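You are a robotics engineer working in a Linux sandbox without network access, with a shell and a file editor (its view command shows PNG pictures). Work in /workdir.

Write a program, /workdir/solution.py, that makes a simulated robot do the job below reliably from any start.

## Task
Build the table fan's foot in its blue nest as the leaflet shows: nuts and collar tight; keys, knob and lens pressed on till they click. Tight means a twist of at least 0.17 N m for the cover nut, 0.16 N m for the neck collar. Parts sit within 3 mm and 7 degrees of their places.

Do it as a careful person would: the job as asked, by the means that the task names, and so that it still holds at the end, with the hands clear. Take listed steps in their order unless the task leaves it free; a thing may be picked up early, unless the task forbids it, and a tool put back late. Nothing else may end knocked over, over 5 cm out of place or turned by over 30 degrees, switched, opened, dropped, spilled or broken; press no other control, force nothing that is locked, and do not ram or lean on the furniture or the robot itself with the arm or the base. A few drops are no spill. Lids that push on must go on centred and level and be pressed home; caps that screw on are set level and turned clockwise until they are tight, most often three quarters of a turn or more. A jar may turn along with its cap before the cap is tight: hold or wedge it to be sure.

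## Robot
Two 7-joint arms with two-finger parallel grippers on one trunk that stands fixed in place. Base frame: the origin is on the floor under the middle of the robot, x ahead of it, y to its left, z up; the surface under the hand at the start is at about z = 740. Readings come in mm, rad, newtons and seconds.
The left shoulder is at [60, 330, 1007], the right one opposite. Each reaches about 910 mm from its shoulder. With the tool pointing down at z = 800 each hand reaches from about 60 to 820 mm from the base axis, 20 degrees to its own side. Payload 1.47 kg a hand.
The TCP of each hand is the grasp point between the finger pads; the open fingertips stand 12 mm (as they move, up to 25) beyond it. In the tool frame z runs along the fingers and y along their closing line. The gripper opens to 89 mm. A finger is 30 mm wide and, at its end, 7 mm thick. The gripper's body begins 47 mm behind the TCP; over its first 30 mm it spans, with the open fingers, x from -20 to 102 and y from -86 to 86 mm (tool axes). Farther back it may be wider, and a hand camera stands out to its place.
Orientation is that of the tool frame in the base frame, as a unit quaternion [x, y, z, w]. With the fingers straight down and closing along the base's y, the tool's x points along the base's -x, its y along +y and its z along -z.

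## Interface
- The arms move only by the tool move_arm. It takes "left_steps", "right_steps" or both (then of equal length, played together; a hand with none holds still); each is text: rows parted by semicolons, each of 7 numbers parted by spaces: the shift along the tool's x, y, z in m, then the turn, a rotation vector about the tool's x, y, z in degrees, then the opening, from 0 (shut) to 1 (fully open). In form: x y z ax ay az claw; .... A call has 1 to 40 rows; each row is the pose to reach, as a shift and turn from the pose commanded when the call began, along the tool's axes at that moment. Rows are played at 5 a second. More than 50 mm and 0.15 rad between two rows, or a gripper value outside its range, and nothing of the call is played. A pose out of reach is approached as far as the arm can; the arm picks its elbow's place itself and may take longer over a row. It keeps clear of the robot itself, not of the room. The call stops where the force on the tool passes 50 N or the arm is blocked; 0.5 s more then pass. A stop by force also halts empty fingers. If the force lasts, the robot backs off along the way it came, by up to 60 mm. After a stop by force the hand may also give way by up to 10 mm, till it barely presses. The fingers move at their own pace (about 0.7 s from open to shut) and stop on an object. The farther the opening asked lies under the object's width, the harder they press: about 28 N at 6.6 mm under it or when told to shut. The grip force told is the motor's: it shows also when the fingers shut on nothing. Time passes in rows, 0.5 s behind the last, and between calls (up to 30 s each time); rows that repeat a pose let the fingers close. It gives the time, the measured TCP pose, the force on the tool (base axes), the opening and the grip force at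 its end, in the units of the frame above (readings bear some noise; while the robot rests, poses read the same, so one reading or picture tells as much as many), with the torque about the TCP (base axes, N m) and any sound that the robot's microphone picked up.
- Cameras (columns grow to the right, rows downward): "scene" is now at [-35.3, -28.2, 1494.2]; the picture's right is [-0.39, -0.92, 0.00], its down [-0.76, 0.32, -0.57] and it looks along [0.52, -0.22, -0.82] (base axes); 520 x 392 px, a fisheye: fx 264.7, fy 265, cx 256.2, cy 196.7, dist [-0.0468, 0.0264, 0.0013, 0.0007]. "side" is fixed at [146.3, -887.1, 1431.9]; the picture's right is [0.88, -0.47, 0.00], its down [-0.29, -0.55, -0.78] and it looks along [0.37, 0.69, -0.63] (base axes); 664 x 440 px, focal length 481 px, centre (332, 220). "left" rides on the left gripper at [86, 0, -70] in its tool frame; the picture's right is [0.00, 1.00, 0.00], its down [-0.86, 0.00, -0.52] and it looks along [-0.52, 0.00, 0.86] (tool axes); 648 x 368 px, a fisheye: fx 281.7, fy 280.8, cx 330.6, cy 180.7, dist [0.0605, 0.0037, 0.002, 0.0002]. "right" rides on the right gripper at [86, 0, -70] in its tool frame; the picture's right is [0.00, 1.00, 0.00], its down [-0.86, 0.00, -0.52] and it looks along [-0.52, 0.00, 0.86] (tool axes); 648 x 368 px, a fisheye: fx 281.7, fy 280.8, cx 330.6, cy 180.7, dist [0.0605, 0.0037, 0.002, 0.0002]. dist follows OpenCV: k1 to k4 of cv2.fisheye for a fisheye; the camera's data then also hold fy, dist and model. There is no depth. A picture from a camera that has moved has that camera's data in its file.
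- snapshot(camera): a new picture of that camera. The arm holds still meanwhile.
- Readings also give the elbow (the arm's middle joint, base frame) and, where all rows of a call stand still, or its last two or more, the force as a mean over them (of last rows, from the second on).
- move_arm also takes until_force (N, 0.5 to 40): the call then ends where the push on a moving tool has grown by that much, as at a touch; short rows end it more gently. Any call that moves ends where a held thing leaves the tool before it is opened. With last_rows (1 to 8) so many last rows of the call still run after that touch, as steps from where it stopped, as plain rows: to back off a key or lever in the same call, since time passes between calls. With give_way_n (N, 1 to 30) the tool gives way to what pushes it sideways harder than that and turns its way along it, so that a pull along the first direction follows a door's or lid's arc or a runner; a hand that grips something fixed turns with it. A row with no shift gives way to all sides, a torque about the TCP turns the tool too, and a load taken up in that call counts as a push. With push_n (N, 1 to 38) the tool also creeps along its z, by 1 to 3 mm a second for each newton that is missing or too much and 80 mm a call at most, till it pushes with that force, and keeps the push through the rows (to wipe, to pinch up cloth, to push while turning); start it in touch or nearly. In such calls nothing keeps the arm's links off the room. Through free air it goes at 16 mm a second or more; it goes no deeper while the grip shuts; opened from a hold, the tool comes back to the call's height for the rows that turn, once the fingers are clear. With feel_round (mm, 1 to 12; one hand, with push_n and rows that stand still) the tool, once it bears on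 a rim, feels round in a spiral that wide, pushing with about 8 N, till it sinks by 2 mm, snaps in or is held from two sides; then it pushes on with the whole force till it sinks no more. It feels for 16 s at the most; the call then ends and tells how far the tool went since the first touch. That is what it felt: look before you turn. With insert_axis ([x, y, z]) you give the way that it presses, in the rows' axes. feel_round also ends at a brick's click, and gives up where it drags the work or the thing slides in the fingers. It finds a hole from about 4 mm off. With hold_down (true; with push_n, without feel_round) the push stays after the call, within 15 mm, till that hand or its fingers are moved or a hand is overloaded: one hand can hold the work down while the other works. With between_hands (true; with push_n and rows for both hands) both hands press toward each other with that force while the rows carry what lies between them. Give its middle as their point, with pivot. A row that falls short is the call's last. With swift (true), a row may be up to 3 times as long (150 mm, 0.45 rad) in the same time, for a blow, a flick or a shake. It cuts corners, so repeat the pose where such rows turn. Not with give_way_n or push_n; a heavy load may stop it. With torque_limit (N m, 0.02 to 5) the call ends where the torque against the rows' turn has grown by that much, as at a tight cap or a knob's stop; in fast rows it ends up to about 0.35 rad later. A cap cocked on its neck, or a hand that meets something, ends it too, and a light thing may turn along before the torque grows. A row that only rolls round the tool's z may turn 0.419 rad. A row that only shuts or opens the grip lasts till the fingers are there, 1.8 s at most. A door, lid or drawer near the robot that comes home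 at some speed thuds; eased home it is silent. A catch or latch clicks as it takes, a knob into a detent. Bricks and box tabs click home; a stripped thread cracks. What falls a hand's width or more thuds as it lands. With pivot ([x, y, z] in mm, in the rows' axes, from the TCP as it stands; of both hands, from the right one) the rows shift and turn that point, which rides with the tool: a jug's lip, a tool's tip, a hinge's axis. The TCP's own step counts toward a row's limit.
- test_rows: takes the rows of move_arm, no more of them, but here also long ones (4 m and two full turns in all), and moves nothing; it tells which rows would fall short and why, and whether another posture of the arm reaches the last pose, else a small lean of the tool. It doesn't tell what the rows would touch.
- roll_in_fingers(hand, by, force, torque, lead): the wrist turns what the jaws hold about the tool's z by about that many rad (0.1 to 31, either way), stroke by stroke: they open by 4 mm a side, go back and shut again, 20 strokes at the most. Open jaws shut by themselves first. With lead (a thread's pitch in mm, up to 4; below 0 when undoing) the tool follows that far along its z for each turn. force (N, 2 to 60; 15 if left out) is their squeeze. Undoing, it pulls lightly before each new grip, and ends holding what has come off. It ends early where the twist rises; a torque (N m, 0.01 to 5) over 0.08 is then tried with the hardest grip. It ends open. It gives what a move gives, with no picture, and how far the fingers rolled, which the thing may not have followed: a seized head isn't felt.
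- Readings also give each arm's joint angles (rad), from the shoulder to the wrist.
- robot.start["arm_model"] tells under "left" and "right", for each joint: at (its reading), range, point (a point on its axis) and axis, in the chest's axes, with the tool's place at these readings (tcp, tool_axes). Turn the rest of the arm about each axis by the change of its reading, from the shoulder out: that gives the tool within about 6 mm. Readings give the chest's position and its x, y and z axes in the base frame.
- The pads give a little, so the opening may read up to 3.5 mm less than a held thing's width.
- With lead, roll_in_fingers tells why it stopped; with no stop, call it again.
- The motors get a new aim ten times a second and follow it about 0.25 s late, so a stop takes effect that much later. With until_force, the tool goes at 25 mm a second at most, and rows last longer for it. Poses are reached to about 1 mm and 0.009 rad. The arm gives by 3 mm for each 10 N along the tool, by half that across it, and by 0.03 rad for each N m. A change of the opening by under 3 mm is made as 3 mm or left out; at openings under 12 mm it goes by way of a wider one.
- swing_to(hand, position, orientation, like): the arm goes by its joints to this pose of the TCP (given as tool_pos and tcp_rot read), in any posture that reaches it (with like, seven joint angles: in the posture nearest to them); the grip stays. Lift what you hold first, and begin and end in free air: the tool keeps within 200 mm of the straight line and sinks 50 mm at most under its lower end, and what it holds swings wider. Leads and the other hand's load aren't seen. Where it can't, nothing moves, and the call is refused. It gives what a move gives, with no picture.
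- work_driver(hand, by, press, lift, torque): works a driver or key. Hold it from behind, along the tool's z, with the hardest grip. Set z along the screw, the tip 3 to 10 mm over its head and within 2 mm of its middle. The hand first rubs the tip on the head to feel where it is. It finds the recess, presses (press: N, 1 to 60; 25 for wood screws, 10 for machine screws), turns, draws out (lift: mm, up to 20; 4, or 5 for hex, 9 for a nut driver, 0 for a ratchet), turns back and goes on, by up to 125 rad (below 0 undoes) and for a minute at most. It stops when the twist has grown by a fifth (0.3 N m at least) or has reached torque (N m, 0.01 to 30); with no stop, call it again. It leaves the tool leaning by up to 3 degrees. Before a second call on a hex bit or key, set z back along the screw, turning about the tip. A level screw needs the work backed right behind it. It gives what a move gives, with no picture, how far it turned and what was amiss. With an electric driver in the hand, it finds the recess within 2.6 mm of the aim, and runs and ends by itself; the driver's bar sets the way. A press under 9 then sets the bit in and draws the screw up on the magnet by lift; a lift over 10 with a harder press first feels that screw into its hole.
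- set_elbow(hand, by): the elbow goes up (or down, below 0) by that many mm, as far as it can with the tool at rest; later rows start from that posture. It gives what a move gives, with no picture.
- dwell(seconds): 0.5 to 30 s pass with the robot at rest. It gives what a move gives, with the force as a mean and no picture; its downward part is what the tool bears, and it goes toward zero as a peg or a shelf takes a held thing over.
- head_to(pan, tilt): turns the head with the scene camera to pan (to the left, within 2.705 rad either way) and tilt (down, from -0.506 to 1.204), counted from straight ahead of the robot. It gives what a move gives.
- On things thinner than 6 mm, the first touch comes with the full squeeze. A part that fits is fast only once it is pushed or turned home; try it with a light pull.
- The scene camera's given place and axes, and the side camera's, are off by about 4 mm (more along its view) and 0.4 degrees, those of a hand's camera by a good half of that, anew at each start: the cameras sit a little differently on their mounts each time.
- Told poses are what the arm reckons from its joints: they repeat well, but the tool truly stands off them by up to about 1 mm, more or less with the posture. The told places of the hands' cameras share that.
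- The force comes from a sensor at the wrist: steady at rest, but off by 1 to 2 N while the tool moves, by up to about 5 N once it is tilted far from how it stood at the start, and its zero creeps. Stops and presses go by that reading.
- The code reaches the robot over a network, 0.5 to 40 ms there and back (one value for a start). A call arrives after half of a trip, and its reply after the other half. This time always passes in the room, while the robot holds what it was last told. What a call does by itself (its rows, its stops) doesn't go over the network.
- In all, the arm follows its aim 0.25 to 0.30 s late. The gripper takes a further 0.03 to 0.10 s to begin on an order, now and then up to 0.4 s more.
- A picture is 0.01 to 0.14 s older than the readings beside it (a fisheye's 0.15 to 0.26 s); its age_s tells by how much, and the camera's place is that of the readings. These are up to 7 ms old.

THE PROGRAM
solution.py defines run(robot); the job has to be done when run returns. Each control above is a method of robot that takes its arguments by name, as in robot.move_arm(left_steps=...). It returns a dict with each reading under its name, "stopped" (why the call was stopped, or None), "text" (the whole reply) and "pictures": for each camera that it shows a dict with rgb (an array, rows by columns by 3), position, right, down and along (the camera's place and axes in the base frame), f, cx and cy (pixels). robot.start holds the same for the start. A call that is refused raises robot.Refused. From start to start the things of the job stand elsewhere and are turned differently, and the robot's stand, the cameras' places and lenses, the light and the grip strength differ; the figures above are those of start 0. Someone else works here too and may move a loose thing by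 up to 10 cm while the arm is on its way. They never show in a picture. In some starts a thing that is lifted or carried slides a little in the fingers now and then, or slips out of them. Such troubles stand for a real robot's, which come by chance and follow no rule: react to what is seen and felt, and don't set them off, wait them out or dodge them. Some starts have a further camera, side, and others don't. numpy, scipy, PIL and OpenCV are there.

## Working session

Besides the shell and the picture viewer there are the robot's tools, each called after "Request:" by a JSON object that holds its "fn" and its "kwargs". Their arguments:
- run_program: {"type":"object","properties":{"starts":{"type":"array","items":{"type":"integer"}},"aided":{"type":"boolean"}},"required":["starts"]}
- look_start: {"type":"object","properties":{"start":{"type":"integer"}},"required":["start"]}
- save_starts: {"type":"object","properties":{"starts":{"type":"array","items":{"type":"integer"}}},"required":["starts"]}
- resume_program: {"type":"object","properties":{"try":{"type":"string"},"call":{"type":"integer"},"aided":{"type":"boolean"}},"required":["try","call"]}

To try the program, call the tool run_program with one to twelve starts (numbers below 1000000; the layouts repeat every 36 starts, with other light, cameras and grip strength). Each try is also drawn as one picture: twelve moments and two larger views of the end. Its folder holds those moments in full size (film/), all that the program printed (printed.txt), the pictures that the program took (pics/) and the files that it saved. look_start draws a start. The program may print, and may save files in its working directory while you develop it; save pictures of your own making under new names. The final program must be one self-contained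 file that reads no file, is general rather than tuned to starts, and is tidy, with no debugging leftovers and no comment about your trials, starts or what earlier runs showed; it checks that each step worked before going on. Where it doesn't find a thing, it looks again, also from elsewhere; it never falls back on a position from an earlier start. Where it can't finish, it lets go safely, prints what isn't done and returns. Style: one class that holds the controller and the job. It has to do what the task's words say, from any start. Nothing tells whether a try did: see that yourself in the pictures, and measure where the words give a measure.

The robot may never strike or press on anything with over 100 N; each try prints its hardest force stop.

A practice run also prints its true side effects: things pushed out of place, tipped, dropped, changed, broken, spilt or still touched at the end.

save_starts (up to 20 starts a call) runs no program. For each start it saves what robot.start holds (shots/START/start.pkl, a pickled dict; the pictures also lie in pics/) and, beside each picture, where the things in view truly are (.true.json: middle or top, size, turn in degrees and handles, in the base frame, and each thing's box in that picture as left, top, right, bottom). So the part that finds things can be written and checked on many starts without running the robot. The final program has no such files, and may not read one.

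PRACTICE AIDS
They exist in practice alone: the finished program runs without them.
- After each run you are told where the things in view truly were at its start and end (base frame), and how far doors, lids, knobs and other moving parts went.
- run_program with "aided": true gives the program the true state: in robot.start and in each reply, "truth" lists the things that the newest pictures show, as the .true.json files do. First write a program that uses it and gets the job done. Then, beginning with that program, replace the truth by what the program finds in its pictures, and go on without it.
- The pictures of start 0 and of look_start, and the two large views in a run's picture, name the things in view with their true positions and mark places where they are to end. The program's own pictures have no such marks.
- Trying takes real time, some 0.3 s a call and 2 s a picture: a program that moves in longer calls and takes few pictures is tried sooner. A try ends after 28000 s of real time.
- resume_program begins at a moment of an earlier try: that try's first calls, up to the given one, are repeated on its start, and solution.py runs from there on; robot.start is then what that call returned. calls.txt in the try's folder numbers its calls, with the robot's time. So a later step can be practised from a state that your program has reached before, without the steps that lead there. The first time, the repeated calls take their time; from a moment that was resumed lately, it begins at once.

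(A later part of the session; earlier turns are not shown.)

View /workdir/tmp/a.png

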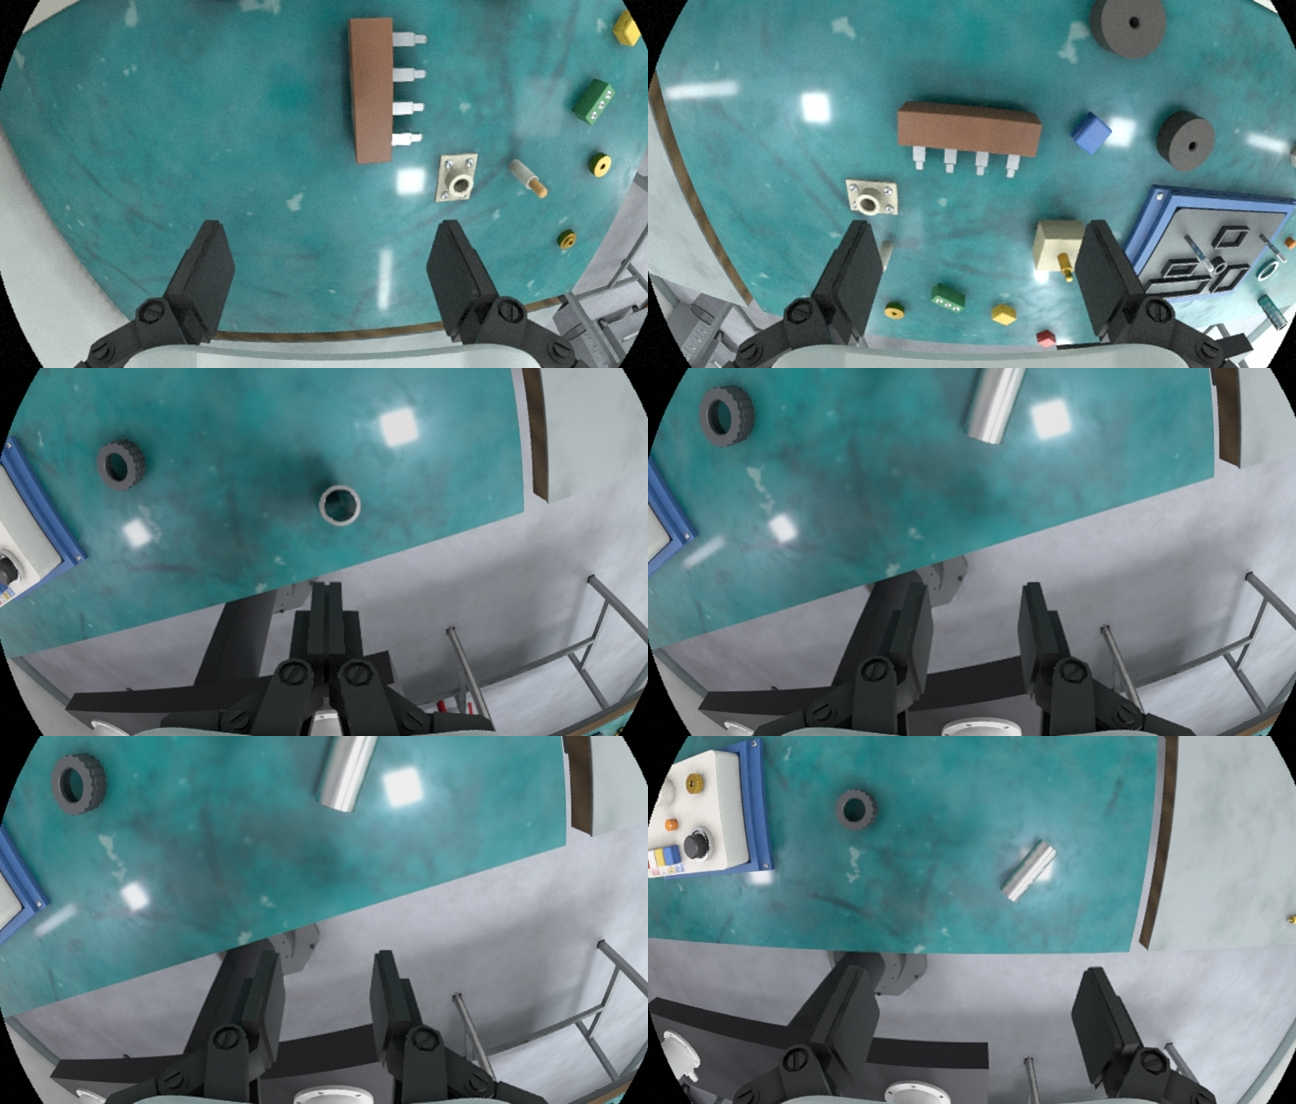

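```bash
cd /workdir && for f in runs/018*/notes.txt; do awk '/  pull/{gsub(/[\[\]]/," "); if($4=="0") printf "\n%s z%s: ", FILENAME, $NF; printf "%s:%.1f/%.1f  ", $4,$8,$11}' $f; done | sed 's/runs.018_//; s/.notes.txt//' | sort -k2 | cut -c1-130; grep -h "inspected" -B12 runs/017*/notes.txt | awk '/ (left|right) \{/{n=$3} /inspected/{s[n]=s[n]" "$(NF-1)} END{for(k in s) print k, s[k]}'
```

```text
start2 z85.46: 0:0.9/3.0  20:0.1/2.2  30:0.0/2.5  40:0.7/2.9  60:0.1/2.9  
start26 z85.96: 0:0.7/3.3  20:0.3/2.3  30:0.0/4.5  40:0.1/4.5  60:0.0/4.7  
start17 z86.96: 0:1.2/2.8  20:1.0/2.5  30:0.0/2.1  40:0.0/1.5  60:0.0/3.8  
start28 z87.26: 0:2.4/0.4  20:1.7/0.6  30:0.7/3.1  40:0.5/3.4  60:0.4/1.9  
start46 z87.56: 0:2.7/1.0  20:2.2/-0.2  30:0.9/2.3  40:0.2/2.9  60:1.0/2.1  
start17 z87.76: 0:1.1/2.2  20:0.0/2.8  30:0.0/4.5  40:0.2/2.1  60:0.4/2.0  
start52 z87.96: 0:1.1/3.3  20:0.0/4.7  30:0.0/2.2  40:0.9/3.1  60:0.0/3.4  
start52 z87.96: 0:2.1/0.4  20:0.9/2.9  30:1.0/3.3  40:0.1/4.7  60:-0.3/3.6  
start20 z88.06: 0:1.1/3.6  20:0.2/2.9  30:0.0/4.7  40:0.1/3.0  60:0.8/1.5  
start28 z88.16: 0:0.8/0.6  20:1.4/0.3  30:0.8/2.8  40:0.9/3.2  60:0.7/3.3  
start10 z88.16: 0:2.5/0.7  20:0.6/2.7  30:0.0/4.4  40:0.3/2.4  60:-0.1/3.3  
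start10 z88.26: 0:0.7/3.5  20:0.0/4.2  30:0.0/4.6  40:0.0/4.6  60:0.3/1.9  
start26 z88.26: 0:0.9/3.2  20:0.2/2.8  30:0.0/3.5  40:0.6/3.5  60:0.1/2.9  
start16 z88.26: 0:1.0/3.0  20:1.0/2.7  30:0.0/4.4  40:0.0/4.4  60:0.5/1.8  
start18 z88.26: 0:1.1/2.9  20:0.2/1.3  30:0.8/3.0  40:0.0/3.8  60:0.1/3.1  
start30 z88.36: 0:1.9/0.4  20:0.9/3.3  30:0.4/2.4  40:0.7/3.1  60:0.0/4.8  
start30 z88.56: 0:0.8/2.9  20:0.1/4.6  30:0.0/4.7  40:0.0/4.5  60:0.0/2.1  
start16 z88.56: 0:1.0/3.4  20:0.0/3.3  30:0.9/3.1  40:0.1/5.1  60:0.1/4.4  
start20 z88.56: 0:1.6/2.3  20:0.1/2.4  30:0.0/3.8  40:1.0/3.5  60:0.4/2.4  
start18 z88.56: 0:1.9/1.1  20:1.5/0.1  30:0.2/2.6  40:0.0/2.9  60:0.2/1.3  
start46 z88.76: 0:1.0/3.1  20:0.0/4.5  30:0.1/2.5  40:0.0/1.5  60:0.0/4.2  
start2 z88.96: 0:1.0/2.9  20:0.0/5.2  30:0.0/4.9  40:1.0/2.7  60:0.2/2.1  
start20 z96.96: 0:2.6/0.3  20:0.3/3.8  30:0.0/2.7  40:0.0/1.5  60:0.3/4.0  
start28 z97.46: 0:2.8/0.5  back:2.1/-0.0  20:2.1/-0.3  30:0.7/3.9  40:0.0/4.3  60:0.0/4.7  
start30 z97.76: 0:0.3/2.9  20:0.2/2.5  30:0.1/2.6  40:0.2/2.3  60:0.2/1.0  
start2 z98.26: 0:2.2/0.8  20:2.3/-0.1  30:0.6/2.5  40:0.2/5.1  60:0.0/5.4  
start17 z98.36: 0:2.3/0.3  20:1.6/0.2  30:0.3/3.9  40:0.0/4.5  60:0.0/3.9  
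start18 z98.56: 0:2.4/0.5  20:2.2/-0.3  30:0.3/4.0  40:0.0/4.5  60:0.3/4.0  
start46 z99.06: 0:2.8/-0.3  back:1.7/0.0  20:1.5/0.1  30:0.2/5.2  40:0.0/3.3  60:0.0/2.9  
start52 z99.06: 0:3.4/-1.3  20:2.5/-0.0  30:0.5/3.5  40:0.1/3.2  60:0.4/4.2  
start26 z99.16: 0:2.4/0.5  back:2.0/0.2  20:0.4/3.1  30:0.0/4.1  40:0.0/3.2  60:0.7/1.8  
start16 z99.56: 0:2.3/0.4  back:1.6/0.3  20:2.2/-0.2  30:1.5/0.2  40:0.4/4.4  60:0.0/5.0  
start10 z99.56: 0:2.6/0.6  20:1.4/0.3  30:0.3/4.2  40:0.0/3.0  60:0.0/2.2  
switch  0.79 0.80 0.68 0.85 0.83 0.68 0.79 0.85 0.92 0.87 0.87 0.92 0.90 0.87 0.84 0.85 0.81 0.87 0.74 0.78
capacitor  0.36 0.32 0.43 0.25 0.25 0.25 0.69 0.26 0.27 0.23 0.32 0.20
terminal  0.77 0.74 0.67 0.76 0.60 0.67 0.75 0.69 0.70 0.83 0.63
weight  0.37 0.31 0.49 0.39 0.36 0.41 0.33 0.46 0.35 0.35 0.35 0.43 0.30 0.44 0.35 0.45 0.33 0.36 0.33 0.37 0.27 0.43 0.30 0.41 0.36
timer  0.90 0.78 0.86 0.85 0.84 0.90 0.84 0.87 0.91 0.85 0.82
tube  0.45 0.56 0.43 0.52 0.38 0.48 0.52 0.52
trim  0.35 0.38 0.36 0.37 0.37 0.31 0.27 0.40
lamp  0.70 0.74 0.83 0.74 0.69 0.73 0.72 0.68 0.67 0.64 0.69 0.72 0.71
cover  0.80 0.86 0.85 0.82 0.85 0.84 0.84 0.82 0.85 0.81 0.85
```

```bash
cd /workdir && cat mk.sh && cat src/a_geometry.py src/b_models.py
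```

```text
#!/bin/bash
# mk.sh [final] [extra file]: builds lib.py and solution.py from src/
cd /workdir; cat src/[a-e]_*.py > lib.py
if [ "$1" = final ]; then cp lib.py solution.py; else cat lib.py src/z_debug.py $1 > solution.py; fi
python3 -c "import ast;ast.parse(open('solution.py').read())"
"""Builds the table fan's foot in its nest, in the order of the leaflet.

Lengths are in mm and angles in degrees; poses are 4 x 4 matrices. Things are modelled as sets of
upright prisms, found by their colours and measured by fitting their edges to the pictures of the
hand cameras, which are first calibrated on the nest.
"""
import re
from functools import lru_cache
from types import SimpleNamespace as Record

import cv2
import numpy as np
from scipy.spatial.transform import Rotation


# ---------------------------------------------------------------------------------------- frames

def twist(move):
    """The pose of a shift (three numbers) and a rotation vector (three more)."""
    pose = np.eye(4)
    pose[:3, 3] = move[:3]
    pose[:3, :3] = cv2.Rodrigues(np.radians(np.array(move[3:6], float)))[0]
    return pose


def untwist(pose):
    return np.r_[pose[:3, 3], Rotation.from_matrix(pose[:3, :3]).as_rotvec(degrees=True)]


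def frame(x=0.0, y=0.0, z=0.0, yaw=0.0):
    return twist([x, y, z, 0, 0, yaw])


def tool_frame(position, heading, lean=0.0):
    """Fingers down, the camera's side toward heading, the fingertips leant toward that side."""
    return frame(*position, heading) @ np.diag([1.0, -1, -1, 1]) @ twist([0, 0, 0, 0, lean, 0])


def at_height(pose, z):
    return frame(z=z - pose[2, 3]) @ pose


def carry(pose, points):
    return np.asarray(points, float) @ pose[:3, :3].T + pose[:3, 3]


def yaw_of(pose):
    return np.degrees(np.arctan2(pose[1, 0], pose[0, 0]))


def wrap(angle, period=360):
    return (angle + period / 2) % period - period / 2


def apart(a, b):
    """The level distance between two poses."""
    return np.hypot(*(a[:2, 3] - b[:2, 3]))


inverse = np.linalg.inv


# ---------------------------------------------------------------------------------------- shapes

LIGHTER, DARKER = (0.6, 0.6, 0.6), (-0.6, -0.6, -0.6)
REDDER, LESS_RED, BLUER, GREYER = (1, 0, 0), (-1, 0, 0), (0, -0.7, 1.2), (1.3, -0.3, -0.3)


def box(length, width, foot, top, at=(0, 0), corner=0, hole=False, edges='tfs', step=(0, 0, 0)):
    """An upright prism, or a hole of that form.

    edges names those that show in pictures: the top's, the foot's and the sides'. step is the way
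    in which the colour changes inward over them, where that is known.
    """
    return Record(half=np.array([length, width]) / 2, foot=foot, top=top, at=np.array(at, float),
                  corner=corner, hole=hole, edges=edges, step=step)


def disc(diameter, foot, top, **more):
    return box(diameter, diameter, foot, top, corner=diameter / 2, **more)


def bore(diameter, foot, top, step=DARKER, **more):
    return disc(diameter, foot, top, hole=True, edges='t', step=step, **more)


def side_distance(prism, points):
    """How far points lie outside the prism's outline; below zero within it."""
    d = np.abs(points[..., :2] - prism.at) - prism.half + prism.corner
    return (np.hypot(np.maximum(d[..., 0], 0), np.maximum(d[..., 1], 0))
            + np.minimum(np.maximum(d[..., 0], d[..., 1]), 0) - prism.corner)


def within(shape, points, skin=0.15):
    inside = np.zeros(points.shape[:-1], bool)
    z = points[..., 2]
    for prism in shape:
        grown = skin if prism.hole else -skin
        hit = (z > prism.foot - skin) & (z < prism.top + grown)
        hit[hit] = side_distance(prism, points[hit]) < grown
        inside = inside & ~hit if prism.hole else inside | hit
    return inside


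def outline(prism, gap):
    """Points round the prism and the outward normals there."""
    points, normals = [], []
    core = prism.half - prism.corner
    for k, sign in enumerate(([1, 1], [-1, 1], [-1, -1], [1, -1])):
        if prism.corner > 1.5:
            count = int(np.ceil(prism.corner * np.pi / 2 / gap))
            angle = (k + (np.arange(count) + 0.5) / count) * np.pi / 2
            normals.append(np.c_[np.cos(angle), np.sin(angle)])
            points.append(core * sign + prism.corner * normals[-1])
        reach = core[k % 2] - 0.75
        if reach > 0:
            normal = np.array([[0, 1], [-1, 0], [0, -1], [1, 0]][k])
            along = np.linspace(-reach, reach, int(2 * reach / gap) + 2)
            points.append(normal * prism.half + along[:, None] * np.abs(normal[::-1]))
            normals.append(np.tile(normal, (len(along), 1)))
    return np.vstack(points) + prism.at, np.vstack(normals)


def edges_of(shape, eye, gap):
    """Rows of a point on an edge, the edge's direction there and the colour step over it."""
    rows = []

    def add(xy, z, direction, step):
        count = len(xy) if np.ndim(xy) == 2 else len(z)
        rows.append(np.hstack([np.broadcast_to(xy, (count, 2)), np.broadcast_to(z, count)[:, None],
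                               np.broadcast_to(direction, (count, 3)), np.tile(step, (count, 1))]))

    for prism in shape:
        xy, normal = outline(prism, gap)
        tangent = np.c_[-normal[:, 1], normal[:, 0], np.zeros(len(xy))]
        if 't' in prism.edges:
            # Where the side shows as a thin strip, its upper edge can't be told from its lower one.
            slant = (normal * (eye[:2] - xy)).sum(1) / np.linalg.norm(eye - [*prism.at, prism.top])
            plain = prism.hole | (slant < 0.01) | (slant > 0.13)
            add(xy[plain], prism.top, tangent[plain], prism.step)
        if 'f' in prism.edges:
            add(xy, prism.foot, -tangent, prism.step)
        if 's' in prism.edges:
            view = eye[:2] - prism.at
            if (prism.half == prism.corner).all():
                spread = np.arccos(min(1, prism.corner / np.hypot(*view)))
                angle = np.arctan2(view[1], view[0]) + np.array([spread, -spread])
                corners = prism.corner * np.c_[np.cos(angle), np.sin(angle)]
            else:
                corners = (prism.half - 0.3 * prism.corner) * [[1, 1], [-1, 1], [-1, -1], [1, -1]]
            for corner in corners:
                up = np.sign(corner[1] * view[0] - corner[0] * view[1])
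                add(corner + prism.at, np.arange(prism.foot + 1.5, prism.top - 1, gap), (0, 0, up),
                    prism.step)
    return np.vstack(rows)


def in_sight(points, eye, things):
    """Which points none of the things, pairs of a shape and its pose, hides from the eye."""
    way = eye - points
    way /= np.linalg.norm(way, axis=1)[:, None]
    depths = np.r_[np.geomspace(0.8, 12, 9), np.arange(16, 190, 4.5)]
    probes = points[:, None] + way[:, None] * depths[:, None]
    free = np.ones(len(points), bool)
    for shape, pose in things:
        free[free] = ~within(shape, carry(inverse(pose), probes[free])).any(1)
    return free



def clearance(points, things, enough=10.0):
    """The least distance from the points to the things, up to enough; below zero within one."""
    least = enough
    for shape, pose in things:
        low = points[points[:, 2] < pose[2, 3] + max(prism.top for prism in shape) + enough]
        local = carry(inverse(pose), low)
        for prism in shape:
            if len(local) and not prism.hole:
                aside, above = side_distance(prism, local), local[:, 2] - prism.top
                least = min(least, (np.hypot(np.maximum(aside, 0), np.maximum(above, 0))
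                                    + np.minimum(np.maximum(aside, above), 0)).min())
    return least

# ------------------------------------------------------------------------------------- the robot

HANDS = ('left', 'right')
SHOULDER = {'left': np.array([60.0, 330, 1007]), 'right': np.array([60.0, -330, 1007])}
CAMERA = np.array([86.0, 0, -70])   # in the tool frame
FULL_OPENING = 89.0
GIVE = np.array([0.15, 0.15, 0.3])  # mm for each newton on the tool, along its axes
MOST_SWING = 155                    # of the camera's side from straight outward: the wrist's range


def azimuth(hand, position):
    return np.degrees(np.arctan2(position[1] - SHOULDER[hand][1], position[0] - SHOULDER[hand][0]))


def swing_of(hand, tool):
    return wrap(yaw_of(tool) - azimuth(hand, tool[:3, 3]))


def spare_reach(hand, tool):
    """How much farther the arm could stretch in this pose."""
    wrist = tool[:3, 3] - 246.7 * tool[:3, 2] - SHOULDER[hand]
    along = wrist @ tool[:3, 2]
    return 649 - np.hypot(along, np.linalg.norm(wrist - along * tool[:3, 2]) - 76)


def reaches(hand, tool):
    return spare_reach(hand, tool) > 7 and abs(swing_of(hand, tool)) < MOST_SWING


def tip_depth(opening):
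    """How far the fingertips stand beyond the TCP: their links swing on an arc."""
    return np.sqrt(55 ** 2 - (opening / 2 - 9) ** 2) - 29.8


def finger_shape(opening, margin=0.0):
    """The two fingers with their links, in the tool frame."""
    tip = tip_depth(opening)
    return [box(width + 2 * margin, thickness + 2 * margin, tip - upper, tip - lower + margin,
                at=(0, side * (opening + thickness) / 2), edges='')
            for side in (1, -1)
            for width, thickness, lower, upper in ((30, 7, 0, 17), (32, 13, 16, 41),
                                                   (38, 22, 40, 53), (38, 36, 52, 76))]


@lru_cache(maxsize=None)
def hand_points(width, opening):
    """Points on the hand's underside in the tool frame: body, camera, and the fingers both open
    and shut to that width."""
    fingers = finger_shape(opening) + finger_shape(width)[::4]
    body = [box(122, 172, -77, -47, at=(41, 0)), box(170, 120, -160, -75, at=(35, 0))]
    points = []
    for prism, gap in [(p, 3) for p in fingers] + [(p, 15) for p in body]:
        x, y = (np.linspace(m - h, m + h, int(2 * h / gap) + 2) for m, h in zip(prism.at, prism.half))
        points += [[a, b, prism.top] for a in x for b in y]
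        points += [[a, b, z] for a in x[[0, -1]] for b in y
                   for z in np.linspace(prism.foot, prism.top, 4)[:-1]]
    return np.array(points)


# ------------------------------------------------------------------------------------ the things
# The nest's frame lies on the bench under its middle: x to the right and y to the rear, as the
# leaflet draws it. A part's frame lies under the middle of its foot.

PLATE, DECK = 16.0, 54.0            # the tops of the base plate and of the fitted cover
STUDS = ((-68, 36), (68, 36))
LAMP_AT, TIMER_AT, SWITCH_AT, NECK_AT = (8, -4), (62, -36), (-34, -42), (0, 38)
CAPACITOR_AT, TERMINAL_AT = (0, 38), (-52, -6)
LAMP_SEAT_TOP = 28.0
STEMS = (-33, -11, 11, 33)


def fence(length, width, at):
    return [box(length + 6.7, width + 6.7, PLATE, 24, at=at, edges='t', step=LIGHTER),
            box(length + 2.5, width + 2.5, PLATE, 24, at=at, hole=True, edges='t', step=DARKER)]


NEST = [box(246, 165, 0, 9, edges=''),
        box(224.8, 165, 0, 15, edges='t', step=(0, 0, 1.2)),
        box(199.8, 139.6, 0, 15.2, corner=10, edges='t', step=(0.8, 0, -1))]
BASE = (NEST + fence(38, 20, CAPACITOR_AT) + fence(36, 14, TERMINAL_AT) + fence(92, 24, SWITCH_AT)
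        + fence(40, 40, TIMER_AT)
        + [disc(19.2, PLATE, LAMP_SEAT_TOP, at=LAMP_AT, edges='t', step=LIGHTER),
           bore(13, PLATE, LAMP_SEAT_TOP, at=LAMP_AT)]
        + [disc(6, PLATE, 63.5, at=at, edges='') for at in STUDS]
        + [disc(6.4, 9, 10, at=(x, y), edges='t', step=REDDER)
           for x in (-121, 121) for y in (-77, 77)])

BENCH_SOCKET = [box(32, 44, 0, 3), disc(21, 3, 14)]
BENCH_SOCKET_AT = (-370, 50)
OFF_BENCH = [box(2000, 400, 0, 2, at=(0, -398)), *[box(400, 2000, 0, 2, at=(x, 0)) for x in (-780, 780)]]
LEAFLET = [box(200, 424, 0, z + 20, at=(100 + z * np.tan(np.radians(30)), 0), edges='')
           for z in range(0, 260, 20)]


def tint(brightness, redness, blueness):
    """The ranges of a colour's tones, as tones_of gives them."""
    return np.array([np.log(brightness), redness, blueness]).T


BLACK = tint((25, 170), (-0.2, 0.25), (-0.2, 0.12))
WHITE = tint((160, 400), (-0.15, 0.12), (-0.2, 0.12))
CHROME = tint((85, 400), (-0.3, 0.1), (-0.15, 0.12))
BRASS = tint((90, 400), (-0.05, 0.4), (-1.6, -0.12))
PAPER = tint((70, 400), (-0.2, 0.2), (-0.3, 0.15))
KEY_TINTS = {'red': tint((110, 300), (0.55, 1.6), (-0.4, 0.15)), 'white': WHITE,
             'yellow': tint((140, 400), (0, 0.3), (-1.6, -0.4)),
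             'blue': tint((110, 300), (-0.9, -0.1), (0.25, 0.9))}


def grip(width, tips, heading=0, at=(0, 0), aside=0, fits=True):
    """A way to hold a part: the width there, the fingertips' height over its foot, the hand's
    heading and place in its frame, and how far the fingers stand aside. Some grips only serve to
    fetch the part, not to fit it."""
    return Record(width=width, tips=tips, heading=heading, at=at, aside=aside, fits=fits)


def kind(name, shape, face, colour, period, grips):
    """A kind of part. It is found by the colour of its level face at that height; period is the
    turn after which it looks the same, zero for a round part."""
    return Record(name=name, shape=shape, face=face, colour=colour, period=period, grips=grips,
                  radius=np.linalg.norm(outline(shape[0], 2)[0], axis=1).max(),
                  height=max(prism.top for prism in shape))


WEIGHT = kind('weight', [disc(46, 0, 20, edges='t', step=GREYER), bore(7, 0, 20)],
              20, BLACK, 0, [grip(46, 4), grip(46, 10)])
CAPACITOR = kind('capacitor', [box(38, 20, 0, 26, edges='t', step=GREYER)]
                 + [box(3, 5, 26, 32, at=(x, 0), edges='') for x in (-12, 12)],
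                 26, BLACK, 180, [grip(20, 11), grip(38, 11, 90)])
TERMINAL = kind('terminal block', [box(36, 14, 0, 18)],
                18, tint((70, 220), (-0.8, -0.05), (-0.7, -0.17)), 180,
                [grip(14, 10), grip(36, 10, 90)])
LAMP = kind('lamp', [disc(12, 0, 31, step=REDDER), disc(8, 31, 45, edges='ts', step=REDDER)],
            45, tint((130, 400), (0.05, 0.45), (-0.8, -0.2)), 0, [grip(12, 15)])
SWITCH = kind('switch', [box(92, 24, 0, 23.5, edges='t', step=GREYER)]
              + [box(side, side, foot, top, at=(x, 0), edges='')
                 for x in STEMS for side, foot, top in ((8, 23.5, 39), (4, 39, 47.5))],
              23.5, tint((45, 170), (0.08, 0.7), (-0.6, -0.07)), 180,
              [grip(24, 11), grip(74, 26, 90, fits=False)])
TIMER = kind('timer', [box(40, 40, 0, 26, step=REDDER), disc(6, 44.5, 52, edges='s'),
                       disc(9, 26, 44.5, edges='s', step=(0, -0.5, -1))],
             26, tint((130, 300), (-0.1, 0.2), (-0.4, -0.12)), 90, [grip(40, 11)])
COVER = kind('cover', [box(200, 140, 0, 38, corner=10, edges='t', step=REDDER),
                       disc(34, 38, 60, at=NECK_AT, edges='t'), bore(26, 38, 60, at=NECK_AT),
                       disc(32, 38, 43, at=TIMER_AT, edges=''), bore(12, 0, 43, at=TIMER_AT),
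                       bore(9.8, 0, 38, at=LAMP_AT), *[bore(6.5, 0, 38, at=at) for at in STUDS],
                       box(77.5, 11.8, 0, 38, at=SWITCH_AT, hole=True, edges='t', step=DARKER)],
             38, WHITE, 360, [grip(34, 41, heading, NECK_AT, fits=heading % 180 == 0)
                              for heading in range(0, 360, 30)])
NUT = kind('nut', [disc(23, 0, 12, edges='t', step=REDDER), bore(5.5, 0, 12, step=LESS_RED)],
           12, BRASS, 0, [grip(23, 3)])
KEYS = [kind(f'{name} key', [box(18.7, 23.7, 0, 13.5, corner=1, edges='t',
                                 step=BLUER if name == 'blue' else REDDER)], 13.5, colour, 180,
             [*[grip(24, 3, aside=aside) for aside in (0, 5, -5)], grip(19, 3, 90, fits=False)])
        for name, colour in KEY_TINTS.items()]
RING = kind('trim ring', [disc(43, 0, 8, edges='t', step=REDDER), bore(33, 0, 8, step=LESS_RED)],
            8, CHROME, 0, [grip(43, 2)])
LENS = kind('lens', [disc(15, 0, 11, step=REDDER)],
            11, tint((120, 400), (0.33, 0.9), (-1.8, -0.45)), 0, [grip(15, 3)])
KNOB = kind('knob', [disc(28, 0, 14, edges=''), disc(26.5, 14, 15.5, edges='t', step=GREYER)],
            15.5, BLACK, 0, [grip(28, 5)])
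TUBE = kind('tube', [disc(25, 0, 70, edges='t', step=REDDER), bore(19, 0, 70, step=LESS_RED)],
            70, CHROME, 0, [grip(25, 40)])
COLLAR = kind('collar', [disc(44, 0, 16, edges='t', step=GREYER), bore(26, 0, 16, step=LESS_RED)],
              16, BLACK, 0, [grip(45, 4)])


def stems_and_keys(count):
    """What shows of the switch through the cover, with so many keys on."""
    return ([box(side, side, foot, top, at=(x, 0), edges='t', step=LIGHTER)
             for x in STEMS for side, foot, top in ((8, 23.5, 39), (4.8, 39, 47.5))]
            + [box(18.7, 23.7, 39.5, 53.9, at=(x, 0), corner=1, edges='t') for x in STEMS[:count]])


def step(part, at, z, entry, caught=None, on=None, nudge=8, clicks=False, torque=0.0, pitch=0.0):
    """Where a part goes in the nest; on is the part that carries it. Its foot may first touch at
    the entry height, and has found its way in once it is lower than caught. nudge is the push, in
    newtons, that it bears on its way there without tipping in the fingers."""
    return Record(kind=part, seat=frame(*at, z), entry=entry, caught=caught or z + 2, on=on,
                  nudge=nudge, clicks=clicks, torque=torque, pitch=pitch)


STEPS = [*[step(WEIGHT, at, PLATE, 63.5) for at in STUDS],
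         step(CAPACITOR, CAPACITOR_AT, PLATE, 24), step(TERMINAL, TERMINAL_AT, PLATE, 24),
         step(LAMP, LAMP_AT, PLATE, LAMP_SEAT_TOP),
         step(SWITCH, SWITCH_AT, PLATE, 24), step(TIMER, TIMER_AT, PLATE, 24),
         step(COVER, (0, 0), PLATE, 45),
         *[step(NUT, at, DECK, 63.5, 61.5, torque=0.17, pitch=1.0) for at in STUDS],
         *[step(key, np.add(SWITCH_AT, (x, 0)), 55.5, 63.5, 60.5, SWITCH, clicks=True)
           for key, x in zip(KEYS, STEMS)],
         step(RING, TIMER_AT, DECK, 60, nudge=4), step(LENS, LAMP_AT, DECK, 62, 59, clicks=True),
         step(KNOB, TIMER_AT, 60.5, 69, 66, TIMER, clicks=True),
         step(TUBE, NECK_AT, DECK, 76),
         step(COLLAR, NECK_AT, 67, 124, 73.3, nudge=4, torque=0.16, pitch=1.5)]

# The switch looks the same both ways round, but each stem has a catch only for its own key. The
# first key is tried on the stem at the other end: if it meets its catch there, the switch is turned.
KEY_TRIAL = step(KEYS[0], np.add(SWITCH_AT, (STEMS[-1], 0)), 55, 63.5, on=SWITCH)
FREE_SINKING = 7.6                  # a key sinks farther than this on a stem that is not its own
PROBING_SPOTS = sorted(((0.8 * x, 0.8 * y) for x in range(-3, 4) for y in range(-3, 4) if x * x + y * y < 11),
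                       key=lambda spot: np.hypot(spot[0], 1.3 * spot[1]))
```

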